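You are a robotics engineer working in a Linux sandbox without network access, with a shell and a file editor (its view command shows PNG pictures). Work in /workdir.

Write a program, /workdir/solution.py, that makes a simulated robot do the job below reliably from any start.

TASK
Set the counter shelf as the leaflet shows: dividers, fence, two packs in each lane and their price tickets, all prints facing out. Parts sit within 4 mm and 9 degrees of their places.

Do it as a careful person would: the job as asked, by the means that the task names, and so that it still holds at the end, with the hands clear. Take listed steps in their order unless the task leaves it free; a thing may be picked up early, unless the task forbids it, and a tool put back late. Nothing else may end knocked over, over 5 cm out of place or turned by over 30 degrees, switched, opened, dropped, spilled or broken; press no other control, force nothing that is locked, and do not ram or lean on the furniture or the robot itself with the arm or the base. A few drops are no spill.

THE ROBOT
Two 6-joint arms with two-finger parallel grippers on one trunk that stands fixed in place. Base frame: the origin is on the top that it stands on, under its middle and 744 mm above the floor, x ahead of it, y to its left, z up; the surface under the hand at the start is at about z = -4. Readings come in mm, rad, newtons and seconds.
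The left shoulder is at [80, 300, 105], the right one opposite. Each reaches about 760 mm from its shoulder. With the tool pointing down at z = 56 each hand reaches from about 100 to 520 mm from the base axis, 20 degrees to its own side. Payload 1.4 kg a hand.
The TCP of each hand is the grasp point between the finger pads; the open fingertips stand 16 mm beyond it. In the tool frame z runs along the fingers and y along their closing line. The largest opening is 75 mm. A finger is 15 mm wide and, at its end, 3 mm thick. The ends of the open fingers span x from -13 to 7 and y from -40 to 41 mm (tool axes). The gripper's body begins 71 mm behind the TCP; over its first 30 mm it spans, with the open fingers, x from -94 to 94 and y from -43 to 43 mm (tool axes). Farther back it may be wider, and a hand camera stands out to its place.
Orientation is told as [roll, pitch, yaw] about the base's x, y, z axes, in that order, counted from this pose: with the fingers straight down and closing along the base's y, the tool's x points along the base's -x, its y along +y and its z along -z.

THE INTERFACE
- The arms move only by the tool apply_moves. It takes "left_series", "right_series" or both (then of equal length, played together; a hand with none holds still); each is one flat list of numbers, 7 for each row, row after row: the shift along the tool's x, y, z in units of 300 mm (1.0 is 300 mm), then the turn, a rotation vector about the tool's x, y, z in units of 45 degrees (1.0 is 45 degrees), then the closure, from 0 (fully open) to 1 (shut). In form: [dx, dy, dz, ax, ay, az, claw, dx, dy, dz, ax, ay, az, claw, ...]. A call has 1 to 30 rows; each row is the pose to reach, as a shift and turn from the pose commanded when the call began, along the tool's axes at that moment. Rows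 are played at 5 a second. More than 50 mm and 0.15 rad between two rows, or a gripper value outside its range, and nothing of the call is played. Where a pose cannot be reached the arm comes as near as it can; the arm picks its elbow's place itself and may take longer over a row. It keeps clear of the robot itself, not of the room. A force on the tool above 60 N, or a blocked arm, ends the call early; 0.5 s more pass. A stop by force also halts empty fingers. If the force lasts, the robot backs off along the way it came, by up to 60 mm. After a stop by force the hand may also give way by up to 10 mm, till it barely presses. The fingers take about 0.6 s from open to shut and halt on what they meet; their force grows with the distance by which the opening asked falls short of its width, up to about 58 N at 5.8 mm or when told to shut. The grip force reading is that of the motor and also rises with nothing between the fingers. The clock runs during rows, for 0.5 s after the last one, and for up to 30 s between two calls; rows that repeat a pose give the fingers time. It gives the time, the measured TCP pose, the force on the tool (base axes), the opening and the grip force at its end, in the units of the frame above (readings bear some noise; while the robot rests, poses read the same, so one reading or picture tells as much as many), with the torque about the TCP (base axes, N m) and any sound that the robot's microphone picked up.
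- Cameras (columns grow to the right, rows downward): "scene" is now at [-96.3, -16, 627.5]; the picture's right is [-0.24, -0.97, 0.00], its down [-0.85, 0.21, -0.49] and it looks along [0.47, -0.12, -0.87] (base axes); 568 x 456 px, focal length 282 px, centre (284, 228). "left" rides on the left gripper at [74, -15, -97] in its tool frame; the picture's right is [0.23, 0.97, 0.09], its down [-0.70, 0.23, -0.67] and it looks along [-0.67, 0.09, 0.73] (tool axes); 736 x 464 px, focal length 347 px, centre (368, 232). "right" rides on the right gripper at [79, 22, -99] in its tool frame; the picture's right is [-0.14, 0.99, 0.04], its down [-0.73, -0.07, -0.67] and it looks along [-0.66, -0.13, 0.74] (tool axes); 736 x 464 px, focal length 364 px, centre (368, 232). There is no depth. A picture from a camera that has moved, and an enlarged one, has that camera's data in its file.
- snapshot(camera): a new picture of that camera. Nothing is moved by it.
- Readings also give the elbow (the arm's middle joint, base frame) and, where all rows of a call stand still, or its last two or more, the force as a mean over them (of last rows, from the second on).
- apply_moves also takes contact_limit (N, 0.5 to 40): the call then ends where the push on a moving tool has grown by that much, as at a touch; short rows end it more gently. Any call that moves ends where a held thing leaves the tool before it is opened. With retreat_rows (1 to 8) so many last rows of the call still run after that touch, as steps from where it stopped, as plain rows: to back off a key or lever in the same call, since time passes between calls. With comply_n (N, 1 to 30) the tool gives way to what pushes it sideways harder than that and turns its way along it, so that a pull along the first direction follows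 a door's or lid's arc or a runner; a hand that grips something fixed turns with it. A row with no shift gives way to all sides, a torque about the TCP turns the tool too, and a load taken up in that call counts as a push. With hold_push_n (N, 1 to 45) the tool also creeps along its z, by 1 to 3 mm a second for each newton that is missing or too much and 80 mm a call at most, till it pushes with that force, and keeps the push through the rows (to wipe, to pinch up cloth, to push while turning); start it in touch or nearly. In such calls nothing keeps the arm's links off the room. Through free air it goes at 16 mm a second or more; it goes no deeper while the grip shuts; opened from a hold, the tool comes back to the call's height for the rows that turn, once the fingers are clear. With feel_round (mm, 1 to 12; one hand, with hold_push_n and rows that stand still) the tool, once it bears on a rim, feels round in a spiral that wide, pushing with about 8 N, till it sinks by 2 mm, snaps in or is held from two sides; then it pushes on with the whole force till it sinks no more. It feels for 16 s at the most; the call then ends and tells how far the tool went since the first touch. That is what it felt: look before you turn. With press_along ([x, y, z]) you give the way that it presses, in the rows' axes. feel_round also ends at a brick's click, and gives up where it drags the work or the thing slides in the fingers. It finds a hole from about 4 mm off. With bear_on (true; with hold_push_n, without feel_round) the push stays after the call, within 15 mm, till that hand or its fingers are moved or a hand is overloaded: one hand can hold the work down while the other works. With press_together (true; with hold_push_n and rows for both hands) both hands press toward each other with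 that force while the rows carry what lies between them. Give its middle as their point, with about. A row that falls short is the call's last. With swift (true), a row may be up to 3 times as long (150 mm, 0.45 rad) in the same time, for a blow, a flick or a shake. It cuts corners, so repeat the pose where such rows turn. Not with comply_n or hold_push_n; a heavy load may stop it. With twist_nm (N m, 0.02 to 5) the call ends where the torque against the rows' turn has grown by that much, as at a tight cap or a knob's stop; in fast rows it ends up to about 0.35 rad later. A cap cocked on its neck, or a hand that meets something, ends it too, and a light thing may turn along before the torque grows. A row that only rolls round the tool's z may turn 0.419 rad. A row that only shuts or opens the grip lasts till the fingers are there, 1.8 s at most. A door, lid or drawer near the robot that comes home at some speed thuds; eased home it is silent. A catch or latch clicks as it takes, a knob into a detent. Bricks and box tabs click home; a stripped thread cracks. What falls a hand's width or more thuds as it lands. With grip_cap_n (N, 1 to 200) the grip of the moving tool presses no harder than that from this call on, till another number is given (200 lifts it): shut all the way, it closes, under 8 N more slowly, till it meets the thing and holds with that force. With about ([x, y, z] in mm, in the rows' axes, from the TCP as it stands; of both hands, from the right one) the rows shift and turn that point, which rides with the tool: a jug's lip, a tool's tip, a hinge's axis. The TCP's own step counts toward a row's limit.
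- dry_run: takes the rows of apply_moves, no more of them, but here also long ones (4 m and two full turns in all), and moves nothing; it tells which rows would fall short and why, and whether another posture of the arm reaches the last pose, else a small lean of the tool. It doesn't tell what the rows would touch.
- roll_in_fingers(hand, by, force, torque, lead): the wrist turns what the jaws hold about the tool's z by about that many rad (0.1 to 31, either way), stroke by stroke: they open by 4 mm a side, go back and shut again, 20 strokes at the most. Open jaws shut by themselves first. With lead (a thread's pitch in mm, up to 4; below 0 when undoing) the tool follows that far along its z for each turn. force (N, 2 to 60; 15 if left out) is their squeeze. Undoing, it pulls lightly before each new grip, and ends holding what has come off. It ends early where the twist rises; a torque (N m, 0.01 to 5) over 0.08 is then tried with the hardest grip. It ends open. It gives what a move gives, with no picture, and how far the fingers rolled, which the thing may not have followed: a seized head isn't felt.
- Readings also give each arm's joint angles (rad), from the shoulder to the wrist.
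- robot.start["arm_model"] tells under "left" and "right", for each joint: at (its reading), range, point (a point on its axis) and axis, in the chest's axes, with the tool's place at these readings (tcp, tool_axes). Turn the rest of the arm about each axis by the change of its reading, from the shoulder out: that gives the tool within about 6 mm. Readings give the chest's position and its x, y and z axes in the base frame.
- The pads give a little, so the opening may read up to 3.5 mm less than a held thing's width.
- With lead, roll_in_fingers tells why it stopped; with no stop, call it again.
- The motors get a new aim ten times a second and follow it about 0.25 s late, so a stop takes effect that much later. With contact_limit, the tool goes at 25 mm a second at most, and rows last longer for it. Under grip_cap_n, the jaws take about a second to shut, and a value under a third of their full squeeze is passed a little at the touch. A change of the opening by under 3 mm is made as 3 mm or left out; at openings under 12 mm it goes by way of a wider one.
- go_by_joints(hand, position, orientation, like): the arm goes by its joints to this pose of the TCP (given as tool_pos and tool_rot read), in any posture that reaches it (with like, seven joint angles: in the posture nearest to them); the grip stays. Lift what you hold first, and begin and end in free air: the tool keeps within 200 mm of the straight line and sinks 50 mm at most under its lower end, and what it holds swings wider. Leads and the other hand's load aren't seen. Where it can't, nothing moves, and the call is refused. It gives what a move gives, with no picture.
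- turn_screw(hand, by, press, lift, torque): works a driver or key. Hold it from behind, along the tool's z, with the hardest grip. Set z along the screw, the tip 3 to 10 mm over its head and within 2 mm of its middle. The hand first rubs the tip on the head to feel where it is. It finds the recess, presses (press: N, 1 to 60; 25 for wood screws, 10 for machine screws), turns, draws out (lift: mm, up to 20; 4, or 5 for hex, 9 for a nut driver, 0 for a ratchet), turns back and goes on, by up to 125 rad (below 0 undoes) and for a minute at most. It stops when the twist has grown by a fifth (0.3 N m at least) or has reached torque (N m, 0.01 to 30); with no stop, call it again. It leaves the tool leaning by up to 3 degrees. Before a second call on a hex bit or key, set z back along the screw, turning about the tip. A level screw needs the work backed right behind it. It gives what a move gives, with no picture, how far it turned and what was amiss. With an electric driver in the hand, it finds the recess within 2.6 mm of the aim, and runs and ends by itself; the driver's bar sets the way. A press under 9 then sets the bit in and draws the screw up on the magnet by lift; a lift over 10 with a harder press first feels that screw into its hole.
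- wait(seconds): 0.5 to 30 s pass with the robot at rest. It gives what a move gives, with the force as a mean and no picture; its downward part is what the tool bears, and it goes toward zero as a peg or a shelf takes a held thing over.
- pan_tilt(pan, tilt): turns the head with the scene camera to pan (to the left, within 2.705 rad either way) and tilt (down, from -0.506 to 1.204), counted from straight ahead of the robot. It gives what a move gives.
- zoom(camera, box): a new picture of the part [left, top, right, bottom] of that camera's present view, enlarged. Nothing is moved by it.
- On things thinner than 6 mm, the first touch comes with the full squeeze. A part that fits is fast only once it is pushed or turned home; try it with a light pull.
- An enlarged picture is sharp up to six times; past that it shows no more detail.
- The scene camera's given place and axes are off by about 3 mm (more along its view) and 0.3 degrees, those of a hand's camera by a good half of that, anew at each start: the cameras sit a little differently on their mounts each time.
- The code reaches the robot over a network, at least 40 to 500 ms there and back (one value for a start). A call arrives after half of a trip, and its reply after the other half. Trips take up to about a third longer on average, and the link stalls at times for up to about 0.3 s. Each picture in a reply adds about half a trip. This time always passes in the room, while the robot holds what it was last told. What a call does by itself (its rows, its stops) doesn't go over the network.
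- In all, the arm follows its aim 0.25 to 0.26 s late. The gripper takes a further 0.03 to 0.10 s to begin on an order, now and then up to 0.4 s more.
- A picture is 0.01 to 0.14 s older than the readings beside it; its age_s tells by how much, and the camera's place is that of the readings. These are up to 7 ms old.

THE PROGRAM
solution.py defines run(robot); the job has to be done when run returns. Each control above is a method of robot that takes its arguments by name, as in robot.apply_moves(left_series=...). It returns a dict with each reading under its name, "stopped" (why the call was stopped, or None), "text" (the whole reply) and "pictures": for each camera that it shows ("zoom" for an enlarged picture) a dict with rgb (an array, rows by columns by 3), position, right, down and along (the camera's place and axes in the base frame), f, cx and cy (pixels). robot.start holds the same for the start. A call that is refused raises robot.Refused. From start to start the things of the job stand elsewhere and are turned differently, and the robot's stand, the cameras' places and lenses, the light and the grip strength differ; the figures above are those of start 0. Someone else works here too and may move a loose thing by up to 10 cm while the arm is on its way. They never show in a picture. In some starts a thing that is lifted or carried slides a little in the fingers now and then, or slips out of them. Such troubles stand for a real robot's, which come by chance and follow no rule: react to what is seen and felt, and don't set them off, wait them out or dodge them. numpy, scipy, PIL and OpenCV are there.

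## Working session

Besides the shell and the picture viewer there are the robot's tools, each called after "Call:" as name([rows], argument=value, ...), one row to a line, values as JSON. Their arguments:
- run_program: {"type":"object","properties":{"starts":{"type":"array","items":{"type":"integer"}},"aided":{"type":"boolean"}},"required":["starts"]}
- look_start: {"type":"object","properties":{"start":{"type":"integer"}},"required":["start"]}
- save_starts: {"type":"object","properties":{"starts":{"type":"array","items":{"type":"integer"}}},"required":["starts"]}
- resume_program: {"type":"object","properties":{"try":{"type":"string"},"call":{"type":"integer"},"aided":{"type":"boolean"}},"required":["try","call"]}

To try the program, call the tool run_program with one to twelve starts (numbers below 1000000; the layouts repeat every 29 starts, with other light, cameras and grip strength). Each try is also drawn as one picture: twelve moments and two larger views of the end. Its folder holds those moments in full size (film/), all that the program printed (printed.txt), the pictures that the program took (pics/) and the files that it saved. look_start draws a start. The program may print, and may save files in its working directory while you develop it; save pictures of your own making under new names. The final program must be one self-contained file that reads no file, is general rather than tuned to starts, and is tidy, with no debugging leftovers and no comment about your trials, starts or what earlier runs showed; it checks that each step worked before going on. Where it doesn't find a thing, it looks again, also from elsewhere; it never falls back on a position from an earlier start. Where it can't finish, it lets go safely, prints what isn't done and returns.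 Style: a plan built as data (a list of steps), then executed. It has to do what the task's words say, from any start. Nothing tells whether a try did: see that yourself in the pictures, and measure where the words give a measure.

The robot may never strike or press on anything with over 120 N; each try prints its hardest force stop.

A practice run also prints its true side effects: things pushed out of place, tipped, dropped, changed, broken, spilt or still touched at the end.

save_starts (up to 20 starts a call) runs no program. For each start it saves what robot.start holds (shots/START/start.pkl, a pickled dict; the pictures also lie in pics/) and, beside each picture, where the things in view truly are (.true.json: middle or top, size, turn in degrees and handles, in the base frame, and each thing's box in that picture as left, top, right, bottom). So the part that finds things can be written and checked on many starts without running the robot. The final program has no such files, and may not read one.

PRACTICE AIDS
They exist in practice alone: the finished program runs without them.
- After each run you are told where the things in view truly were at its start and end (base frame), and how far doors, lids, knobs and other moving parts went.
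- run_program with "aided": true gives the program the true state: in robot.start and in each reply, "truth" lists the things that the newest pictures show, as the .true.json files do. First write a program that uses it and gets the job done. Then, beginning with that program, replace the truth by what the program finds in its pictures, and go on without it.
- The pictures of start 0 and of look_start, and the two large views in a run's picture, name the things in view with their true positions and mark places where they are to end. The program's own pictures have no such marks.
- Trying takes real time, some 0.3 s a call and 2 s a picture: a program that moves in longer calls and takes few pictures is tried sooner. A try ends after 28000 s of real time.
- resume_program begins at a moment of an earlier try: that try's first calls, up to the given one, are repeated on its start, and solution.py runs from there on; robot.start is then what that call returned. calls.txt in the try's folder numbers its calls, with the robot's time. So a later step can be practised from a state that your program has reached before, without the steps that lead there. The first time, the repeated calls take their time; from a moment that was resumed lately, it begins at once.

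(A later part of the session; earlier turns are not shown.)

```bash
cd /workdir && cat src/50_arm.py src/60_plan.py
```

```text
# ---------------------------------------------------------------------------
# An arm, and where it truly is
# ---------------------------------------------------------------------------

# Expected errors: joint zeros (6), sag of shoulder and elbow (2), place (3), lean (2) and scale of the stand.
# Then shifts and turns: of the camera on its bracket, of the tool as it is just now, and of a held part.
ERROR_SPREAD = np.repeat([0.03, 0.006, 7.0, 0.004, 0.008, 1.3, 0.003, 1.8, 0.005, 0], [6, 2, 3, 2, 1, 3, 3, 3, 3, 6])
BRACKET, PASSING, SLIDE = slice(14, 20), slice(20, 26), slice(26, 32)
# How a part may have shifted and turned between the fingers, in the tool's axes.
SLIDING = np.r_[np.zeros(26), 1.0, 0.3, 1.0, 0.003, 0.02, 0.003]


def nudge(change):
    return pose(change[:3], rot_of(change[3:]))


class Arm:
    """Maps between postures as read and poses in the world, and learns that map from pictures (a Kalman filter)."""

    def __init__(self, hand, mount, is_allowed):
        self.hand, self.mount, self.base = hand, mount, ARM_BASE[hand]
        self.is_allowed = is_allowed  # tells whether the robot lets an arm take a posture
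        self.q = self.opening = None
        self.part = self.grasp = None  # what the hand holds, and its pose in the tool's frame when it was taken
        self.forget()

    def forget(self):
        self.errors, self.covariance, self.sightings = 0 * ERROR_SPREAD, np.diag(ERROR_SPREAD ** 2), 0

    def arrive(self, q):
        """The farther the arm has gone, the less is left of the tool's passing error."""
        kept = np.ones_like(self.errors)
        kept[PASSING] = 0.96 * math.exp(-way_length([q if self.q is None else self.q, q]) / 600)
        self.q, self.errors = q, kept * self.errors
        self.covariance = np.outer(kept, kept) * self.covariance + np.diag((1 - kept ** 2) * ERROR_SPREAD ** 2)

    def hold(self, part, grasp=None):
        self.part, self.grasp = part, grasp
        self.errors[SLIDE] = self.covariance[SLIDE] = self.covariance[:, SLIDE] = 0
        self.covariance += np.diag(0.8 * SLIDING) ** 2

    @staticmethod
    def bend(q, errors):
        upper, fore = math.sin(q[1]), math.sin(q[1] + q[2] - FOREARM_BEND)
        return errors[:6] + (0, errors[6] * (upper + 0.7 * fore), errors[7] * fore, 0, 0, 0)

    def tool(self, q=None, errors=None):
        q, errors = self.q if q is None else q, self.errors if errors is None else errors
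        tool, lean, passing = forward(self.hand, q + self.bend(q, errors)), rot_of((*errors[11:13], 0)), errors[PASSING]
        position = self.base + errors[8:11] + passing[:3] + (1 + errors[13]) * lean @ (tool[:3, 3] - self.base)
        return pose(position, rot_of(passing[3:]) @ lean @ tool[:3, :3])

    def camera(self, q=None, errors=None):
        return self.tool(q, errors) @ self.mount @ nudge((self.errors if errors is None else errors)[BRACKET])

    def held(self, errors=None):
        """The held part's pose in the tool's frame."""
        return nudge((self.errors if errors is None else errors)[SLIDE]) @ self.grasp

    def load(self):
        return self.part.body(self.held()) if self.part else Boxes()

    def reach(self, tool, margin=0.0):
        """The posture that brings the tool to this pose, or None."""
        errors, passing, lean = self.errors, self.errors[PASSING], rot_of((*self.errors[11:13], 0))
        position = self.base + lean.T @ (tool[:3, 3] - self.base - errors[8:11] - passing[:3]) / (1 + errors[13])
        bent = posture(self.hand, pose(position, lean.T @ rot_of(-passing[3:]) @ tool[:3, :3]), -0.2)
        if bent is None:
            return None
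        q = bent - self.bend(bent - errors[:6], errors)
        return q if min((q - Q_LOW).min(), (Q_HIGH - q).min()) >= margin else None

    def reach_leaning(self, tool, pivot, most, margin=0.03):
        """As reach, but the tool may lean outward about the pivot, by as little as will do."""
        across = unit(np.cross(tool[:3, 3] - self.base, UP))
        for lean in np.arange(0, most + 1e-6, 0.025):
            q = self.reach(pose(pivot, rot_of(lean * across)) @ pose(-pivot) @ tool, margin)
            if q is not None:
                return q
        return None

    def rates(self, seems, pivot):
        """How a pose that depends on the errors shifts, and turns about the pivot, with each of them."""
        undo, steps = inverse(seems(self.errors)), np.maximum(0.01 * ERROR_SPREAD, 1e-4)
        moves = np.array([seems(self.errors + step) @ undo for step in np.diag(steps)])
        return np.hstack([moves[:, :3] @ (*pivot, 1) - pivot, moves[:, (2, 0, 1), (1, 2, 0)]]).T / steps

    def doubt(self, q):
        """The variance of the TCP's place in this posture, as the hand's camera would judge it."""
        rates = self.rates(lambda errors: self.camera(q, errors), self.tool(q)[:3, 3])[:3]
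        return np.trace(rates @ self.covariance @ rates.T)

    def learn(self, view, shape, scale, seems, noise, blockers):
        """Learn from a shape whose pose in the view is seems(errors). Returns the fit."""
        tcp = self.tool()[:3, 3]
        rates = self.rates(seems, tcp)
        gain = self.covariance @ rates.T
        spread = rates @ gain + np.diag(np.repeat([noise, noise / 350], 3) ** 2)
        loose = np.vstack([np.linalg.cholesky(spread), np.zeros(6)])
        fit = Fit([view], shape, seems(self.errors), scale, loose, tcp, blockers)
        if fit.search(5000 if self.sightings < 4 else 800).verdict:
            information = fit.information[:6, :6]
            self.errors = self.errors + gain @ np.linalg.solve(spread, fit.change[:6])
            learnt = gain @ information @ np.linalg.solve(np.eye(6) + spread @ information, gain.T)
            self.covariance = self.covariance - (learnt + learnt.T) / 2
        return fit

    def locate(self, view, scenery, noise):
        """Learn from how the hand's view shows scenery whose places are known this well. Returns the verdict."""
        fit = self.learn(view, scenery, 1.0, lambda errors: view.at @ inverse(self.camera(None, errors)), noise,
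                         self.load().placed(self.tool()).grown(2.5))
        view.move_to(self.camera())
        self.sightings += bool(fit.verdict) and fit.seen > 150
        return fit.verdict

    def watch_part(self, hand_view, scene_view, blockers):
        """Learn from how the views show the held part, which now and then slides far. Returns their verdicts."""
        def in_scene(errors):
            return self.tool(None, errors) @ self.held(errors)

        def in_hand(errors):
            return hand_view.at @ inverse(self.camera(None, errors)) @ in_scene(errors)

        errors, covariance, outcomes = self.errors, self.covariance, []
        for slide, rarity in ((0.3, 0.0), (4.0, 0.12)):
            self.errors, self.covariance = errors, covariance + np.diag(slide * SLIDING) ** 2
            fits = [self.learn(view, self.part.shape, self.part.scale, seems, noise, blockers)
                    for view, seems, noise in ((hand_view, in_hand, 0.3), (scene_view, in_scene, 0.6))]
            support = sum(fit.support * fit.seen for fit in fits) / (sum(fit.seen for fit in fits) + 20)
            outcomes.append((support - rarity, self.errors, self.covariance, fits))
        _, self.errors, self.covariance, fits = max(outcomes, key=lambda each: each[0])
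        return [fit.verdict for fit in fits]


# ---------------------------------------------------------------------------
# Choosing grips and routes
# ---------------------------------------------------------------------------

PARKED = np.array([0, -0.6, 1.5, -0.2, 0, 0])
STRETCHED = np.array([0, 0.2, 0.8, -0.2, 0, 0])
READY = np.array([0, -0.45, 1.5, 1.2, 0, 0])
FINGERTIP = np.array([0.0, 0.0, 15.0])
# How deep the fingertips go down a part's faces, and how far off its middle.
GRIP_DEPTHS = {"pack": (22, 16), "divider": (20, 15), "fence": (16,), "ticket": (15, 12)}
GRIP_OFFSETS = {"pack": (0, 9), "divider": (0, 14, 28), "fence": (15, 34), "ticket": (0, 10)}
# How much wider than the part the open fingers stand, at the least and at the most.
LEAST_PLAY, MOST_PLAY = 7.0, 18.0
# How high over its seat a part is clear of what guides it there.
ENTRY_HEIGHT = {"pack": 53.0, "divider": 35.0, "fence": 21.0, "ticket": 16.0}
# With the hand this clear of the robot's own body, there is no need to ask the robot.
SURELY_ALLOWED = 26.0


@dataclass(eq=False)
class Grip:
    tool: np.ndarray  # the tool's pose in the part's frame
    width: float
    depth: float
    cost: float


def grips_on(part):
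    half, out = part.half, []
    for closing, flip, tilt, offset, depth in itertools.product(
            (0, 1) if part.kind == "pack" else (1,), (-1, 1), np.radians((0, -12, 12, -24, 24, -36, 36, -46, 46)),
            {side * offset for offset in GRIP_OFFSETS[part.kind] for side in (-1, 1)}, GRIP_DEPTHS[part.kind]):
        y, along = flip * np.eye(3)[closing], np.eye(3)[1 - closing]
        z = along * math.sin(tilt) - UP * math.cos(tilt)
        tip = along * (offset + 7 * math.sin(tilt)) + UP * (half[2] - depth)
        tool = pose(tip - FINGERTIP[2] * z, np.column_stack([np.cross(y, z), y, z]))
        cost = 1.5 * tilt ** 2 + abs(offset) / 30 + (GRIP_DEPTHS[part.kind][0] - depth) / 8
        cost += sum(gap(tool, failed.tool)[1] < 0.3 for failed in part.failed_grips)
        out.append(Grip(tool, 2 * half[closing], depth, cost))
    return out


class Site:
    """A pose in which a part rests, with the shifts to its entry and to where it hovers clear of its neighbours."""

    def __init__(self, world, part, at):
        self.at, self.seat = at, world.seat_of(at)
        self.slotted = self.seat is not None and part.kind != "pack"
        self.foot = np.array([*at[:2, 3], part.body(at).corners()[..., 2].min()])
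        self.entry = UP * (17.0 if self.seat is None else ENTRY_HEIGHT[part.kind]) * part.scale
        ways = np.array([(aside * math.cos(turn), aside * math.sin(turn), up) for up in (8, 22, 40)
                         for aside in (0, 12, 24) for turn in np.arange(8) * math.pi / 4 + yaw_of(at)])
        others = bodies(world.known, [part]) + world.clutter + POLE.grown(8) + joined(map(stand_body, HANDS))
        start, half, end = (part.body([shifted(at, self.entry + share * way) for way in ways]).clearance(others, 18)
                            for share in (0, 0.5, 1))
        merit = end + 3 * np.minimum(half - start, 0) - 0.12 * ways[:, 2] - 0.25 * np.hypot(*ways[:, :2].T)
        self.hover = self.entry + ways[merit.argmax()]

    def postures(self, arm, grip, margin):
        """The postures at rest, with the fingers clear of the part, at the entry and hovering; or None."""
        tool, out = self.at @ grip.tool, []
        for shift, pivot in ((0 * UP, self.foot), (UP * (grip.depth + 20), apply(tool, FINGERTIP)),
                             (self.entry, self.foot), (self.hover, self.foot)):
            out.append(arm.reach_leaning(shifted(tool, shift), pivot + shift, shift[2] / 260, margin))
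            if out[-1] is None:
                return None
        return np.array(out)


class Room:
    """The room that one arm has among the things, the walls and the rest of the robot."""

    def __init__(self, world, arm, but=()):
        self.arm, other = arm, HANDS[arm.hand == "left"]
        self.things = bodies(world.known, but)
        self.fixed = self.things + world.clutter + world.walls + boxes([(-150, 1000), (-1500, 1500), (-60, TABLE)])
        self.pillars = (POLE + joined(map(pillar_body, HANDS))).placed(pose(arm.errors[8:11]))
        self.robot = POLE.grown(13) + stand_body(other) + arm_body(other, PARKED)

    def gaps(self, postures, opening, load=Boxes()):
        """For each posture, by how much the load, the fingers, the hand, the links and the robot itself are clear."""
        arm, count = self.arm, len(postures)
        gripper, fingers = gripper_body(opening, arm.mount[:3, 3]), 2 * len(FINGER)
        near = (gripper + load).placed([arm.tool(q) for q in postures])
        near = near.clearance(self.fixed + self.pillars, 60).reshape(count, -1)
        links = arm_body(arm.hand, [q + arm.bend(q, arm.errors) for q in postures]).placed(pose(arm.errors[8:11]))
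        links = links.clearance(self.fixed + self.robot, 70).reshape(count, -1)
        own = []
        for q, row in zip(postures, near):
            joints, _, tool = chain(arm.hand, q)
            rest = stand_body(arm.hand) + arm_body(arm.hand, q)[:4] + self.robot
            spaces = (gripper + load).placed(tool).clearance(rest, 40)
            body, camera, held = np.split(spaces, [len(gripper) - 2, len(gripper)])
            row[len(gripper):] = np.minimum(row[len(gripper):], held + 5)
            own.append(min(body.min() + 6, camera.min() + 16, (joints[4] - arm.base) @ rot_z(q[0])[:, 0] - 30))
        return np.column_stack([near[:, len(gripper):].min(axis=1, initial=60), near[:, :fingers].min(axis=1),
                                near[:, fingers:len(gripper)].min(axis=1) - 3, links[:, 2:].min(axis=1) - 15, own])

    def site_cost(self, part, grip, site):
        """How awkward it is to have the part at this site in this grip; infinite if it can't be done."""
        postures = site.postures(self.arm, grip, 0.05)
        if postures is None:
            return math.inf
        gaps = self.gaps(postures, grip.width + LEAST_PLAY, part.body(inverse(grip.tool)))
        gaps[:3, 0] = 60
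        least = gaps.min(axis=0)
        if least.min() < 0 or not all(self.arm.is_allowed(self.arm, q) for q in postures[gaps[:, 4] < SURELY_ALLOWED]):
            return math.inf
        outline, eye = part.shape.rows[::12, :3] * part.scale, (grip.tool @ self.arm.mount)[:3, 3]
        hidden = np.mean([self.things.hide(apply(site.at, eye) + shift, apply(site.at, outline) + shift).any(axis=1)
                          for shift in (0 * UP, site.entry)])
        to_limits = np.minimum(postures[0] - Q_LOW, Q_HIGH - postures[0])
        tight = np.concatenate([1 - least / (10, 5, 14, 40, 42), 1 - to_limits / 0.25]).clip(0)
        stretch = np.linalg.norm(site.at[:2, 3] - self.arm.base[:2]) - 330
        return float(2 * tight @ tight + 3 * hidden ** 2 + (stretch / 250) ** 2)

    def exits(self, q):
        """The posture itself, and postures in which the tool has risen from there."""
        tool = self.arm.tool(q)
        shifts = [tool[:3, :3] @ aside * (1, 1, 0) + UP * up for up in (45, 110)
                  for aside in ((0, 0, 0), (40, 0, 0), (-40, 0, 0), (0, 40, 0), (0, -40, 0))]
        risen = [self.arm.reach_leaning(shifted(tool, shift), tool[:3, 3] + shift, 0.6) for shift in shifts]
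        swung = [q - by * np.array(joints) for by in (0.25, 0.5) for joints in ((0, 1, 0, 0, 0, 0), (0, 0, 1.4, 0, 0, 0))]
        return [q, *(each for each in risen + swung if each is not None and np.all(each > Q_LOW + 0.05))]

    def route(self, start, goal, opening, load=Boxes(), margin=24.0):
        """Postures that lead from start to goal clear of everything, or None. Near its ends the way may be narrow."""
        margins = (margin,) * 4 + (SURELY_ALLOWED + 6,)
        ends = self.gaps([start, goal], opening, load)

        @cache
        def clear(a, b, share):
            path = np.linspace(a, b, 2 + int(way_length([a, b]) / 25))
            for some in (path[first::4] for first in (2, 0, 1, 3) if first < len(path)):
                wanted = np.minimum(*(gaps + 0.06 * (np.abs(some - end) @ LEVERS)[:, None]
                                      for gaps, end in zip(ends, (start, goal)))).clip(max=margins)
                if np.any(self.gaps(some, opening, load) < wanted - (1 - share) * np.maximum(wanted, 6)):
                    return False
            return True

        ways = []
        for a, b in itertools.product(self.exits(start), self.exits(goal)):
            ways += [[start, a, *(np.r_[end[0], via[1:5], end[5]] for via in vias for end in (a, b)), b, goal]
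                     for vias in ((), (READY,), (PARKED,))]
        for share, way in itertools.product((0.85, 0.45), sorted(ways, key=way_length)):
            legs = [(tuple(a), tuple(b)) for a, b in zip(way, way[1:])]
            if all(clear(*leg, share) for leg in (legs[0], legs[-1], *legs[1:-1])):
                return way
        return None


@dataclass(eq=False)
class Move:
    """A part to be taken in a grip at one site and left at another. A part that is held has no source."""
    arm: Arm
    part: Thing
    grip: Grip
    source: Site
    target: Site
    cost: float

    def present_hold(self, world):
        return [(0.0, Room(world, self.arm), self.grip, None)]

    def has_routes(self, world):
        arm, grip = self.arm, self.grip
        take, put = (site.postures(arm, grip, 0.05) if site else [arm.q] * 4 for site in (self.source, self.target))
        return (Room(world, arm, [self.part]).route(take[3], put[3], grip.width, self.part.body(inverse(grip.tool)))
                and Room(world, arm).route(arm.q, take[1], grip.width + LEAST_PLAY))


def best_of_each_sort(options):
    """Of (cost, room, grip, site), the cheapest for each arm, site and rough turn of the tool."""
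    sorts = {}
    for option in sorted(options, key=lambda each: each[0]):
        cost, room, grip, site = option
        if cost < math.inf:
            sorts.setdefault((room, site, *np.sign(grip.tool[:3, 1:3].round(2)).ravel()), option)
    return list(sorts.values())


def relay_moves(world, part, takes, puts, shunned=Boxes()):
    """Moves to a free spot of the table, from where a hand can take the part as its place needs it."""
    takes, puts, guesses = best_of_each_sort(takes), best_of_each_sort(puts), []

    def rough(option, at):
        cost, room, grip, _ = option
        q = room.arm.reach(at @ grip.tool, 0.2)
        stretch = np.linalg.norm(at[:2, 3] - room.arm.base[:2]) - 330
        return math.inf if q is None else cost + grip.cost + (stretch / 250) ** 2 + 0.1 * q[5] ** 2

    for at, space in world.free_poses(part, shunned) if takes and puts else ():
        pair = [min(((rough(option, at), option) for option in options), key=lambda each: each[0])
                for options in (takes, puts)]
        guesses.append((pair[0][0] + pair[1][0] + 12 / space, at, pair[0][1], pair[1][1]))
    moves = []
    for guess, at, take, put in sorted(guesses, key=lambda each: each[0])[:60]:
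        if guess < math.inf and len(moves) < 8:
            site = Site(world, part, at)
            cost = guess + sum(room.site_cost(part, grip, site) for _, room, grip, _ in (take, put))
            if cost < math.inf:
                moves.append(Move(take[1].arm, part, take[2], take[3], site, cost + (1.5 if part.kind == "pack" else 5)))
    return moves


def best_move(world, moves):
    moves = sorted(moves, key=lambda each: each.cost)[:6]
    return next((move for move in moves if move.cost < math.inf and move.has_routes(world)), None)


def ways_to_hold(world, arms, part, site):
    """Each grip of each arm on the part at this site, as (cost, room, grip, site)."""
    return [(room.site_cost(part, grip, site), room, grip, site)
            for room in [Room(world, arm, [part]) for arm in arms] for grip in grips_on(part)]


def choose_move(world, arms, parts, seat, begun=None):
    """The best move that brings one of these parts to its seat in the shelf, or to a spot on the way there.

    With a move that is begun, the part stays in its grip.
    """
    moves, options = [], []
    for part in parts:
        targets = [Site(world, part, world.shelf.at @ seat @ turn) for turn in part.likenesses]
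        takes = begun.present_hold(world) if begun else ways_to_hold(world, arms, part, Site(world, part, part.at))
        moves += [Move(room.arm, part, grip, source, target, cost + grip.cost + room.site_cost(part, grip, target))
                  for cost, room, grip, source in takes if cost < math.inf for target in targets]
        options.append((part, takes, targets))
    direct = best_move(world, moves)
    if direct and (begun or direct.cost < 3.5):
        return direct
    relay = best_move(world, [move for part, takes, targets in options for move in relay_moves(
        world, part, takes, [put for target in targets for put in ways_to_hold(world, arms, part, target)])])
    return min(filter(None, (direct, relay)), key=lambda each: each.cost, default=None)


def choose_clearing_move(world, arms, part):
    """A move that takes a pack away from beside the part, or None."""
    packs = [each for each in world.loose if each.kind == "pack" and each is not part and gap(each.at, part.at)[0] < 150]
    for pack in sorted(packs, key=lambda each: gap(each.at, part.at)[0]):
        takes = ways_to_hold(world, arms, pack, Site(world, pack, pack.at))
        move = best_move(world, relay_moves(world, pack, takes, takes, boxes([(-130, 130)] * 3).placed(part.at)))
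        if move:
            return move
    return None


def choose_way_aside(world, begun):
    """The best move that leaves a held part on the table."""
    holds = begun.present_hold(world)
    return best_move(world, relay_moves(world, begun.part, holds, holds))
```

```bash
cd /workdir && cat src/70_rig.py src/74_scout.py
```

```text
# ---------------------------------------------------------------------------
# Driving the robot
# ---------------------------------------------------------------------------

# How far friction lets each joint trail its aim. Shaking the aim by this much brings the joint onto it.
FRICTION = np.array([4, 18, -14, 11, 12, 10]) / 1000
# How far each joint gives under a torque, in rad for each N mm.
COMPLIANCE = 1e-3 / np.array([80, 80, 80, 25, 25, 25])
EMPTY_LIFT = 0.3


class Setback(Exception):
    """Something went otherwise than planned; the job takes stock and tries again."""


class Rig:
    """The robot's controls, in terms of postures and views."""

    def __init__(self, robot):
        self.robot, self.pictures = robot, robot.start["pictures"]
        mounts = [inverse(forward(hand, self.posture_in(robot.start, hand))) @ camera_pose(self.pictures[hand])
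                  for hand in HANDS]
        self.arms = [Arm(hand, mount, self.is_allowed) for hand, mount in zip(HANDS, mounts)]
        self.read(robot.start)
        self.aim = {arm: arm.q for arm in self.arms}
        self.trim = {arm: UP * EMPTY_LIFT for arm in self.arms}  # a shift in x and y, and a lift in N
        self.closure = dict.fromkeys(self.arms, 0.0)

    @staticmethod
    def posture_in(reply, hand):
        j, side = reply[f"{hand}_joint angles"], 1 if hand == "left" else -1
        return np.array([-side * j[0], j[1], j[3], j[4], side * (j[5] - math.pi / 2), side * j[6]])

    def read(self, reply):
        for arm in self.arms:
            arm.arrive(self.posture_in(reply, arm.hand))
            arm.opening = reply[f"{arm.hand}_gripper_width"]
        return reply

    def wake(self):
        """Raise each arm and park it."""
        for arm in self.arms:
            self.pin(arm, arm.q - (0, 0.12, 0, 0, 0, 0))
            q = self.aim[arm]
            self.travel(arm, [q, np.array([q[0], q[1] - 0.4, 1.25, 1.3, 0, q[5]]), PARKED])

    def pin(self, arm, q):
        """Go by the joints to a posture close by, so that the arm's aim is known exactly."""
        tool = forward(arm.hand, q)
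        angles = Rotation.from_matrix(tool[:3, :3] @ TOOL_DOWN).as_euler("xyz")
        with suppress(self.robot.Refused):
            self.read(self.robot.go_by_joints(hand=arm.hand, position=tool[:3, 3].tolist(), orientation=angles.tolist()))
            self.aim[arm] = q

    def series(self, arm, postures):
        rows, undo = [], inverse(forward(arm.hand, self.aim[arm]))
        for q in postures:
            step = undo @ forward(arm.hand, q)
            rows += [*step[:3, 3] / 300, *vector_of(step[:3, :3]) * 4 / math.pi, self.closure[arm]]
        return {f"{arm.hand}_series": list(map(float, rows))}

    def is_allowed(self, arm, q):
        corners = self.aim[arm], READY, np.r_[q[0], 0.25, 1.6, 1.1, q[4:]], q
        way = [each for a, b in zip(corners, corners[1:]) for each in np.linspace(a, b, 4)[1:]]
        with suppress(self.robot.Refused):
            return "short" not in self.robot.dry_run(**self.series(arm, way))["text"]
        return False

    def play(self, arm, postures, **options):
        for first in range(0, len(postures), 30):
            some = postures[first:first + 30]
            try:
                reply = self.read(self.robot.apply_moves(**self.series(arm, some), **options))
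            except self.robot.Refused as refusal:
                raise Setback(f"a move was refused: {refusal}") from refusal
            trouble = reply["stopped"] or ("out of reach" in reply["text"] and "it fell short")
            self.aim[arm] = arm.q if trouble else some[-1]
            if trouble:
                raise Setback(f"the {arm.hand} arm: {trouble}")

    def trimmed(self, arm, q):
        """The aim that brings the arm to this posture in spite of its sag."""
        rates, (x, y, lift) = jacobian(arm.hand, q), self.trim[arm]
        shift = np.linalg.lstsq(rates, [x, y, 0, 0, 0, 0], rcond=None)[0].clip(-0.04, 0.04)
        return (q + shift + COMPLIANCE * rates[2] * lift).clip(Q_LOW, Q_HIGH)

    def follow(self, arm, postures):
        self.play(arm, [self.trimmed(arm, q) for q in postures])

    def travel(self, arm, corners):
        corners = [self.aim[arm], *corners[1:]]
        self.follow(arm, [q for a, b in zip(corners, corners[1:]) for q in steps_between(arm.hand, a, b)])

    def glide(self, arm, postures):
        """Go slowly through these postures, shaking off the joints' friction. Returns how far off the last it rests."""
        strengths = np.r_[np.ones(len(postures)), np.linspace(1.5, 0.45, 8), 0]
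        shakes = np.outer(strengths * (-1.0) ** np.arange(len(strengths)), FRICTION)
        self.follow(arm, [*postures, *[postures[-1]] * 9] + shakes)
        return (arm.tool() - arm.tool(postures[-1]))[:3, 3]

    def settle(self, arm, postures):
        """Glide through free air, and learn from how far off the arm came to rest."""
        off = self.glide(arm, postures)
        if np.any(np.abs(off) > (8, 8, 18)):
            raise Setback(f"something holds the {arm.hand} arm back")
        steady = 0.8 * off - 0.5 * off.clip((-1, -1, -2), (1, 1, 2))
        give = COMPLIANCE @ jacobian(arm.hand, arm.q)[2] ** 2
        self.trim[arm] = (self.trim[arm] - steady / (1, 1, give)).clip((-5, -5, -1), (5, 5, 4))

    def bear(self, arm, weight):
        self.trim[arm][2] = EMPTY_LIFT + weight

    def open_to(self, arm, opening, force=200):
        self.closure[arm] = 1 - min(opening / FULL_OPENING, 1.0)
        self.play(arm, [self.aim[arm]] * 3, grip_cap_n=force)

    def body(self):
        """The robot as it stands now."""
        return POLE + joined(stand_body(arm.hand) + arm_body(arm.hand, arm.q + arm.bend(arm.q, arm.errors)).grown(5)
                             + gripper_body(arm.opening, arm.mount[:3, 3]).placed(arm.tool()).grown(2)
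                             for arm in self.arms)

    def hand_view(self, arm):
        picture = self.robot.snapshot(camera=arm.hand)["pictures"][arm.hand]
        fingers = gripper_body(arm.opening)[:2 * len(FINGER)].placed(arm.tool()).grown(1.5)
        return View(picture, arm.camera(), fingers + POLE + joined(
            stand_body(each.hand) + arm_body(each.hand, each.q)[:3] for each in self.arms))

    def zoom(self, corner, share):
        size = np.array(self.pictures["scene"]["rgb"].shape[1::-1])
        box = np.r_[corner * size, (corner + share) * size]
        return self.robot.zoom(camera="scene", box=box.tolist())["pictures"]["zoom"]

    def close_view(self, body):
        """The scene camera's view, enlarged round these boxes."""
        whole = View(self.pictures["scene"])
        places = whole.pixels(body.corners().reshape(-1, 3)) / whole.size
        share = np.clip(np.ptp(places, axis=0).max(), 1 / 6, 1)
        corner = ((places.min(axis=0) + places.max(axis=0) - share) / 2).clip(0, 1 - share)
        return View(self.zoom(corner, share), blockers=self.body())

    def overview(self):
        return View(self.robot.snapshot(camera="scene")["pictures"]["scene"], blockers=self.body())

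    def sharp_overview(self):
        """The scene camera's whole view, pieced together from enlarged pictures."""
        tiles = [[self.zoom(np.array([column, row]) / 4, 0.25) for column in range(4)] for row in range(4)]
        pieced = {**tiles[0][0], "rgb": np.vstack([np.hstack([tile["rgb"] for tile in row]) for row in tiles])}
        return View(pieced, blockers=self.body())


# ---------------------------------------------------------------------------
# Going about and looking round
# ---------------------------------------------------------------------------

ENOUGH_SIGHTINGS = 5


class Scout:
    """Moves the arms through free air, and keeps what is known of the table up to date."""

    def __init__(self, robot):
        self.rig, self.world = Rig(robot), World()
        self.random = np.random.default_rng(0)
        self.unseen = np.ones(GRID[::10, ::10].shape[:2])
        self.given_up = []  # the parts that the last survey didn't find

    def go(self, arm, goal, margin=24.0):
        """Take one arm to a posture; the other one is parked first."""
        for other in self.rig.arms:
            if other is not arm and goal is not PARKED and way_length([other.q, PARKED]) > 40:
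                self.go(other, PARKED)
        route = Room(self.world, arm).route(arm.q, goal, arm.opening, arm.load(), margin)
        if route is None:
            raise Setback(f"the {arm.hand} arm finds no free way")
        self.rig.travel(arm, route)

    def park(self):
        for arm in self.rig.arms:
            self.go(arm, PARKED)

    def line(self, arm, goal, pivot, step):
        """Postures on the straight way of the tool to a pose. Out of reach, it leans about the pivot (tool frame)."""
        start, postures = arm.tool(), []
        distance, angle = gap(start, goal)
        for share in np.linspace(0, 1, 2 + int(max(distance, 150 * angle) / step))[1:]:
            tool = between(start @ pose(pivot), goal @ pose(pivot), share)
            postures.append(arm.reach_leaning(tool @ pose(-pivot), tool[:3, 3], 0.4, 0.015))
        if any(q is None for q in postures):
            raise Setback(f"the {arm.hand} arm can't reach")
        return postures

    def survey(self):
        """Find whatever is missing: with the scene camera, and then with the hands' cameras."""
        world = self.world
        self.park()
        for aside in (PARKED, STRETCHED):
            if aside is PARKED or world.missing:
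                for arm in self.rig.arms:
                    self.rig.travel(arm, [arm.q, aside])
                view = world.balance(self.rig.sharp_overview())
                world.take_in_fixtures(view, self.rig.overview())
                if world.lanes:
                    self.take_in(view, 0.1)
        for arm in self.rig.arms:
            self.rig.travel(arm, [arm.q, PARKED])
        if not world.lanes:
            raise Setback("the shelf or its leaflet is not to be seen")
        for _ in range(6):
            if world.missing:
                self.search()
        self.given_up = world.missing

    def take_in(self, view, left):
        self.world.take_in_parts(view)
        points = level(TABLE + 40, 10)
        self.unseen[view.sees(points.reshape(-1, 3), bodies(self.world.known)).reshape(self.unseen.shape)] *= left

    def search(self):
        """Look with a hand's camera where a missing part is likeliest to be."""
        world, points = self.world, level(TABLE + 40, 10)
        weights = self.unseen * np.exp(-(np.linalg.norm(points - world.shelf.at[:3, 3], axis=-1) / 330) ** 2)
        if any(part.kind != "pack" for part in world.missing):
            weights *= 1 + 30 * world.racks[::10, ::10]
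        weights[shadow(bodies((world.shelf, world.leaflet)) + world.walls, TABLE)[::10, ::10]] = 0
        weights[points[..., 0] < -60] = 0
        points, weights = points[weights > 0.02 * weights.max()], weights[weights > 0.02 * weights.max()]
        blockers = bodies(world.known)

        def merit(view):
            return weights @ (view.sees(points, blockers, 30) & (np.linalg.norm(points - view.eye, axis=1) < 420))

        self.take_in(self.look(self.go_to_lookout(merit)), 0.05)

    def lookouts(self, arm, merit):
        """Postures with the hand well above everything, the best first, each with its merit."""
        out = []
        for q in self.random.uniform((-2, -0.6, 0.9, 0.7, -0.5, -1.9), (2, 0.7, 1.9, 1.45, 0.5, 1.9), (1200, 6)):
            tool = arm.tool(q)
            if 180 < tool[2, 3] < 280 and tool[2, 2] < -0.6:
                out.append((merit(View(self.rig.pictures[arm.hand], arm.camera(q), POLE)), q))
        room, margin = Room(self.world, arm), 35 if arm.sightings else 59
        return ((value, q) for value, q in sorted(out, key=lambda each: -each[0])
                if np.all(room.gaps([q], arm.opening) >= (0, margin, margin - 3, 40, 10)))

    def go_to_lookout(self, merit):
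        """Take the arm that can have the best view to where it has it. Returns that arm."""
        _, q, arm = max(((*next(self.lookouts(arm, merit), (-1, READY)), arm) for arm in self.rig.arms),
                        key=lambda each: each[0])
        self.calibrate(arm)
        self.go(arm, q)
        return arm

    def calibrate(self, arm):
        """Let an arm learn where it truly is, by looking at the known things from varied postures."""
        points = self.world.scenery(self.world.known).rows[::12, :3]

        def merit(view):
            return np.sum(view.shows(points, 50) / np.linalg.norm(points - view.eye, axis=1).clip(330) ** 2)

        for _ in range(3 * ENOUGH_SIGHTINGS):
            sightings = arm.sightings
            if sightings >= ENOUGH_SIGHTINGS:
                return
            good = [q for _, q in itertools.islice(self.lookouts(arm, merit), 1 + 10 * sightings)] or [READY]
            self.go(arm, max(good, key=arm.doubt), 30 if sightings else 50)
            self.watch_shelf()
            self.look(arm)
            if arm.sightings == sightings < 3:
                arm.forget()
        raise Setback(f"the {arm.hand} arm can't tell where it is")

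    def look(self, arm):
        """The hand's view, set right by the known things in it."""
        view, world = self.rig.hand_view(arm), self.world
        things = [thing for thing in world.known if arm.sightings < ENOUGH_SIGHTINGS or thing is not world.leaflet]
        arm.locate(view, world.scenery(things), 1.5)
        return world.balance(view)

    def look_at_shelf(self, arm):
        """The hand's view, set right by the shelf above all."""
        view, world = self.look(arm), self.world
        slotted = [part for part in world.parts if part.seat is not None and part.kind != "pack"]
        if arm.locate(view, world.scenery([world.shelf, *slotted]), 0.3) is False:
            raise Setback("the hand's camera doesn't find the shelf")
        return view

    def watch_shelf(self):
        """Follow the shelf with the scene camera, whose view is returned."""
        world, shelf, before = self.world, self.world.shelf, self.world.shelf.at
        blockers = bodies(world.parts) + joined(arm.load().placed(arm.tool()) for arm in self.rig.arms)

        def fit_from(at, spread):
            return Fit([view], shelf.shape, at, shelf.scale, spread * freedom((1, 1, 0), (0, 0, 0.005)),
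                       blockers=blockers.grown(1.5)).search(500, 2)

        view = self.rig.close_view(shelf.body().grown(10))
        fit = fit_from(before, 2)
        if fit.seen > 150 and fit.support < 0.65:
            view = world.balance(self.rig.close_view(shelf.body().grown(90)))
            guesses = [before @ pose((x, 0, 0)) for x in (0, -LANE_PITCH, LANE_PITCH)]
            fit = max((fit_from(at, 4) for at in guesses + header_guesses(view, shelf, shelf.scale)),
                      key=lambda each: (each.support - 0.3) * each.seen)
            if fit.support < 0.5:
                raise Setback("the scene camera doesn't find the shelf")
        if fit.seen > 150:
            world.move_shelf(fit.at)
        distance, angle = gap(before, shelf.at)
        if distance + 140 * angle > 5:
            raise Setback("the shelf has been moved")
        return view

    def watch_loose_parts(self):
        """Note as missing the coloured parts that the scene camera no longer sees where they stood."""
        view = self.world.balance(self.rig.overview())
        for part in self.world.loose:
            blockers = bodies(self.world.known, [part])
            if (part.kind == "pack" and view.sees(part.body().corners()[0, 1::2], blockers).all()
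                    and paint(view, part, part.at, blockers, 6)[0] < 0.5):
                self.world.put(part, None)

    def refit(self, part, views, spread, guesses=()):
        """Correct a resting part's pose by these views. Returns whether they show it there; None if they can't."""
        blockers = bodies(self.world.known, [part])
        rise = 0.3 + spread / 2 * (part.seat is None)
        loose = freedom((spread, spread, rise), (0.005, 0.005, spread / 2 / part.half[0]))
        fit = max((Fit(views, part.shape, at, part.scale, loose, blockers=blockers).search(800, 3)
                   for at in guesses or [part.at]), key=lambda each: each.merit)
        verdict = fit.verdict and any(paint(view, part, fit.at, blockers, 6)[0] > 0.5 for view in views)
        if verdict:
            self.world.put(part, fit.at)
        return verdict

    def inspect(self, part):
        """A hand's view from where one of the part's faces is seen best."""
        blockers, corners = bodies(self.world.known, [part]), apply(part.at, SIGNS[1::2] * part.half * (1, 1, 0.3))

        def merit(view):
            eye = apply(inverse(part.at), view.eye)
            return view.sees(corners, blockers, 40).mean() ** 3 * abs(eye[1]) / (eye @ eye)

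        return self.look(self.go_to_lookout(merit))

    def check_facing(self, part):
        """Make sure which side of a part is its front."""
        for _ in range(4):
            unsure = [each for each in self.world.loose if each.kind in PRINTED_STRIPS and each.front < 0.7]
            if part in unsure:
                view = self.inspect(part)
                self.world.note_facing(view, [each for each in unsure if self.refit(each, [view], 1.5)])

    def review(self):
        """Measure anew where the parts in the shelf are, from above and with the scene camera."""
        world, shelf = self.world, self.world.shelf
        points, blockers = apply(shelf.at, shelf.shape.rows[::12, :3] * shelf.scale), bodies(world.known).grown(-1)

        def merit(view):
            return view.sees(points, blockers, 20).mean() ** 2 / np.linalg.norm(view.eye - shelf.at[:3, 3])

        views = [self.look_at_shelf(self.go_to_lookout(merit))]
        self.park()
        views.append(world.balance(self.watch_shelf()))
        for part in world.parts:
            if part.seat is not None:
                self.refit(part, views, 2.0 if part.kind == "pack" else 0.5)
```

```bash
cd /workdir && cat src/75_work.py src/80_job.py
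```

```text
# ---------------------------------------------------------------------------
# Taking and placing
# ---------------------------------------------------------------------------

GRIP_FORCE = {"pack": 14, "divider": 35, "fence": 45, "ticket": 30}
WEIGHT = {"pack": 0.9, "divider": 0.2, "fence": 0.4, "ticket": 0.1}
# From this height on a part is so far in its slot that it slides home when it is let go.
SLIDES_HOME = {"divider": 6.0, "fence": 6.5, "ticket": 3.5}
# Where to aim, along and across a part, at each try to set it down.
AIMS = np.array([(0, 0, 0), (0, 0, 0), (0, 1.2, 0), (0, -1.2, 0), (1.8, 0, 0), (-1.8, 0, 0)])


class Worker(Scout):
    """Carries out moves."""

    def __init__(self, robot):
        super().__init__(robot)
        self.move = None
        self.way_out = None  # the shift that frees the hand, while it is among things

    @property
    def is_holding(self):
        return any(arm.part for arm in self.rig.arms)

    def postures(self, site):
        postures = site.postures(self.move.arm, self.move.grip, 0.0)
        if postures is None:
            raise Setback(f"the {self.move.arm.hand} arm can't reach")
        return postures

    def open_at(self, site):
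        """Open the fingers as far as the room at this site allows."""
        arm, width = self.move.arm, self.move.grip.width
        space = Room(self.world, arm, [self.move.part]).gaps(self.postures(site)[:2], width + LEAST_PLAY)[:, 1].min()
        self.rig.open_to(arm, width + np.clip(space + LEAST_PLAY / 2, LEAST_PLAY, MOST_PLAY))

    def fingers_hold(self):
        width = self.move.grip.width
        return max(1.5, width - 5) < self.move.arm.opening < width + 3

    def find_again(self, spread):
        """Check that the part to be taken is where the move has it."""
        arm, part, planned = self.move.arm, self.move.part, self.move.part.at
        view = self.look(arm)
        if (not self.refit(part, [view], spread)
                and self.refit(part, [view, self.scene_view_of(part, planned)], spread) is False):
            self.world.put(part, None)
            raise Setback(f"the {part} is not where it was")
        self.world.note_facing(view, [part])
        if gap(planned, part.at)[1] > 1:
            raise Setback(f"the {part} faces the other way")

    def take(self, move):
        """Go to a part, close in on it by the hand's camera, grip it and lift it clear."""
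        arm, part, grip = move.arm, move.part, move.grip
        self.move = move
        self.go(arm, self.postures(move.source)[1])
        self.watch_shelf()
        self.open_at(move.source)
        self.find_again(3.5)
        self.way_out = UP * (grip.depth + 20)
        for height in (grip.depth + 6, 0):
            for _ in range(3):
                self.rig.settle(arm, self.line(arm, shifted(part.at @ grip.tool, UP * height), FINGERTIP, 4))
                self.find_again(1.5)
                off = (inverse(arm.tool()) @ shifted(part.at @ grip.tool, UP * height))[:3, 3]
                if np.all(np.abs(off) < (3, 2 if height else 1.3, 2.5)):
                    break
        self.close_on_part()
        tool = arm.tool()
        self.rig.settle(arm, self.line(arm, shifted(tool, move.source.entry), self.foot, 3))
        self.rig.follow(arm, self.line(arm, shifted(tool, move.source.hover), self.foot, 8))
        self.way_out = None

    def close_on_part(self):
        """The fingers bring the part into their middle plane, and leave it as it lies in that plane."""
        arm, part, planned = self.move.arm, self.move.part, inverse(self.move.grip.tool)
        seen = inverse(arm.tool()) @ part.at
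        self.rig.open_to(arm, 0, GRIP_FORCE[part.kind])
        self.world.put(part, None)
        if not self.fingers_hold():
            self.open_at(self.move.source)
            raise Setback(f"the fingers missed the {part}")
        swing = vector_of(seen[:3, :3] @ planned[:3, :3].T)[1]
        arm.hold(part, pose(seen[:3, 3] * (1, 0, 1), rot_y(swing) @ planned[:3, :3]))
        self.rig.bear(arm, WEIGHT[part.kind])

    @property
    def foot(self):
        """The middle of the held part's underside, in the tool's frame."""
        return apply(self.move.arm.held(), -UP * self.move.part.half[2])

    def scene_view_of(self, part, at):
        return self.world.balance(self.rig.close_view(part.body(at).grown(70)))

    def views_at(self, site):
        """The hand's view and the scene camera's view of a site."""
        if site.seat is None:
            return [self.look(self.move.arm), self.scene_view_of(self.move.part, site.at)]
        scene = self.world.balance(self.watch_shelf())
        return [self.look_at_shelf(self.move.arm), scene]

    def check_hold(self):
        """Measure where the held part is."""
        arm, views = self.move.arm, self.views_at(self.move.target)
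        verdicts = arm.watch_part(*views, bodies(self.world.known))
        if not self.fingers_hold() or (False in verdicts and True not in verdicts):
            raise Setback(f"the {arm.part} is not seen in the fingers")

    def goal(self, shift):
        """The pose of the tool that has the held part so far from its target."""
        site = self.move.target
        at = site.at if site.seat is None else self.world.shelf.at @ site.seat
        return shifted(at @ inverse(self.move.arm.held()), shift)

    def misses(self, shift):
        """How far each corner of the held part's foot is off this goal: along, across and up."""
        arm = self.move.arm
        corners = apply(arm.held(), SIGNS[::2] * arm.part.half)
        return (apply(arm.tool(), corners) - apply(self.goal(shift), corners)) @ self.move.target.at[:3, :3]

    def glide_to(self, shift):
        """Bring the held part so far from its target. Returns how far above that the hand stays."""
        return self.rig.glide(self.move.arm, self.line(self.move.arm, self.goal(shift), self.foot, 2.5))[2]

    def line_up(self, aside):
        arm, site = self.move.arm, self.move.target
        for _ in range(4):
            self.rig.settle(arm, self.line(arm, self.goal(site.entry + aside), self.foot, 4))
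            self.check_hold()
            if np.all(np.abs(self.misses(site.entry + aside)) < ((1.3, 1.0, 4) if site.slotted else (2, 2, 5))):
                break
        self.way_out = site.entry

    def lower(self, aside, *depths):
        """Lower the held part till it bears, to each of these depths below its target in turn."""
        start = self.move.target.entry[2]
        for height in (*np.linspace(start, -depths[0], 2 + int(start / 11))[1:-1], *np.negative(depths)):
            lag = self.glide_to(height * UP + aside)
            if lag > 6 or (self.move.target.slotted and height + lag < 1.5):
                break
        return height + lag

    def push_into_slot(self, aside):
        self.lower(aside, 1, 4)
        self.check_hold()
        return self.misses(0 * UP)[:, 2].max() < SLIDES_HOME[self.move.part.kind]

    def stand_on_table(self, aside):
        height = self.lower(aside, 1, 5, 9, 13)
        self.glide_to(height * UP + aside)
        return height < 10

    def stand_in_lane(self, aside):
        if self.lower(aside, -2) > 7:
            return False
        shift = aside + 2 * UP
        for _ in range(2):
            self.check_hold()
            for _ in range(5):
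                off = self.move.target.at[:3, :3] @ self.misses(1.2 * UP).mean(axis=0)
                if np.linalg.norm(off[:2]) < 1 and off[2] < 2:
                    break
                shift = shift - 0.4 * off.clip(-2, 2)
                self.glide_to(shift)
        return np.all(np.abs(self.misses(0 * UP).mean(axis=0)) < (2, 2, 4.5))

    def leave(self, move):
        """Carry the held part to the move's target, set it down there, let go and see that it stays."""
        site, self.move = move.target, move
        set_down = self.push_into_slot if site.slotted else self.stand_on_table if site.seat is None else self.stand_in_lane
        self.go(move.arm, self.postures(site)[3])
        self.check_hold()
        for aside in AIMS @ site.at[:3, :3].T:
            self.line_up(aside)
            if set_down(aside):
                return self.let_go()
        raise Setback(f"the {move.part} doesn't go into its place")

    def let_go(self):
        world, arm, part, site = self.world, self.move.arm, self.move.part, self.move.target
        tool, spread = arm.tool(), 0.7 if site.slotted else 1.5
        guesses = [self.goal(0 * UP) @ arm.held()] + site.slotted * [tool @ arm.held()]
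        self.open_at(site)
        arm.hold(None)
        self.rig.bear(arm, 0)
        world.put(part, guesses[0])
        self.way_out = None
        self.rig.glide(arm, self.line(arm, shifted(tool, UP * (self.move.grip.depth + 20)), FINGERTIP, 3))
        views = self.views_at(site)
        if not self.refit(part, views, spread, guesses):
            views = [self.inspect(part), self.scene_view_of(part, part.at)]
            if self.refit(part, views, spread, guesses) is False:
                world.put(part, None)
                raise Setback(f"the {part} didn't stay where it was put")
        world.note_facing(views[0], [part])

    def back_off(self):
        """After a setback, see whether the part is still held, and draw the hand out from among the things."""
        if self.move is None:
            return
        arm, way, self.way_out = self.move.arm, self.way_out, None
        self.move.part.failed_grips.append(self.move.grip)
        if arm.part and not self.fingers_hold():
            print(f"The {arm.part} has slipped out of the fingers.")
            arm.hold(None)
            self.rig.bear(arm, 0)
        with suppress(Setback):
            if way is not None:
                self.rig.glide(arm, self.line(arm, shifted(arm.tool(), way), FINGERTIP, 3))
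            self.go(arm, READY)
            self.rig.pin(arm, READY)


# ---------------------------------------------------------------------------
# The plan
# ---------------------------------------------------------------------------

# How far off its place a part may seem: distance and angle, with room for the cameras' errors.
TOLERANCE = (3.0, math.radians(6))


@dataclass(eq=False)
class Step:
    """One part to be put at (x, y) of the shelf, turned by yaw."""
    stage: str
    kind: str
    colour: str
    x: float
    y: float
    yaw: float = 0.0

    def __str__(self):
        return f"{self.colour or ''} {self.kind}".strip()

    def seat(self, part):
        """The part's pose in the shelf's frame."""
        return pose(np.array([self.x, self.y, SEAT_LEVEL]) * part.scale + UP * part.half[2], rot_z(self.yaw))

    def met_by(self, part):
        return str(part) == str(self) and part.seat is not None and any(
            np.all(np.less(gap(part.seat @ turn, self.seat(part)), TOLERANCE)) for turn in part.likenesses)

    def is_done(self, world):
        return any(map(self.met_by, world.parts))


def build_plan(lanes):
    """The leaflet's steps. In each row the low packs go first, so that the fingers find room beside the others."""
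    lane_x = {colour: (lane - 1.5) * LANE_PITCH for lane, colour in enumerate(lanes)}
    plan = [Step("dividers", "divider", None, x, DIVIDER_Y, math.pi / 2) for x in (-LANE_PITCH, 0, LANE_PITCH)]
    plan += [Step("fence", "fence", None, 0, FENCE_Y)]
    for stage, y in (("back row", BACK_ROW_Y), ("front row", FRONT_ROW_Y)):
        plan += [Step(stage, "pack", colour, lane_x[colour], y) for colour in sorted(lanes, key=PACK_HEIGHT.get)]
    return plan + [Step("tickets", "ticket", colour, lane_x[colour], TICKET_Y) for colour in lanes]


def advance(worker, step, plan):
    """Make one move toward the step's end."""
    world, arms = worker.world, worker.rig.arms
    worker.watch_shelf()
    if worker.is_holding:
        move = choose_move(world, arms, [worker.move.part], step.seat(worker.move.part), worker.move)
        if move is None:
            raise Setback(f"no way is found to set the {step} down")
        return worker.leave(move)
    worker.watch_loose_parts()
    parts = [part for part in world.parts if str(part) == str(step) and not any(each.met_by(part) for each in plan)]
    if all(part.at is None for part in parts) or world.missing != worker.given_up:
        worker.survey()
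    parts = [part for part in parts if part.at is not None]
    if not parts:
        raise Setback(f"no {step} is to be seen")
    worker.check_facing(parts[0])
    move = choose_move(world, arms, parts, step.seat(parts[0])) or choose_clearing_move(world, arms, parts[0])
    if move is None:
        raise Setback(f"no way is found to bring the {step} to its place")
    if move.arm.sightings < ENOUGH_SIGHTINGS:
        return worker.calibrate(move.arm)
    worker.take(move)
    worker.watch_shelf()
    return worker.leave(move)


def put_aside(worker):
    """Stand the held part on a free spot of the table."""
    move = choose_way_aside(worker.world, worker.move)
    if move is None:
        raise Setback(f"no spot is found for the {worker.move.part}")
    worker.leave(move)


def persist(worker, is_done, action, *arguments):
    """Repeat an action till its end is reached, or it has met too many setbacks."""
    setbacks = 0
    for _ in range(12):
        if is_done() or setbacks >= 5:
            break
        try:
            action(*arguments)
        except Setback as setback:
            print(f"Setback: {setback}.")
            setbacks += 1
            worker.back_off()
    return is_done()


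def work_at(worker, step, plan):
    """Returns whether the hands are free afterwards."""
    persist(worker, lambda: step.is_done(worker.world), advance, worker, step, plan)
    return persist(worker, lambda: not worker.is_holding, put_aside, worker)


def carry_out(worker, stage, plan):
    """Do a stage's steps and check them; what is amiss gets another turn. Returns whether the hands are free."""
    for _ in range(3):
        if not all(work_at(worker, step, plan) for step in stage):
            return False
        with suppress(Setback):
            worker.review()
        if all(step.is_done(worker.world) for step in stage):
            break
    return True


def run(robot):
    worker = Worker(robot)
    world = worker.world
    worker.rig.wake()
    if not persist(worker, lambda: world.lanes, worker.survey):
        print("Not done: the shelf and its leaflet were not found, so nothing was moved.")
        return
    plan = build_plan(world.lanes)
    for _, stage in itertools.groupby(plan, key=lambda step: step.stage):
        if not carry_out(worker, list(stage), plan):
            break
    undone = [f"{step} ({step.stage})" for step in plan if not step.is_done(world)]
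    print(f"Not done: {', '.join(undone)}." if undone else "The shelf is set as the leaflet shows.")
```

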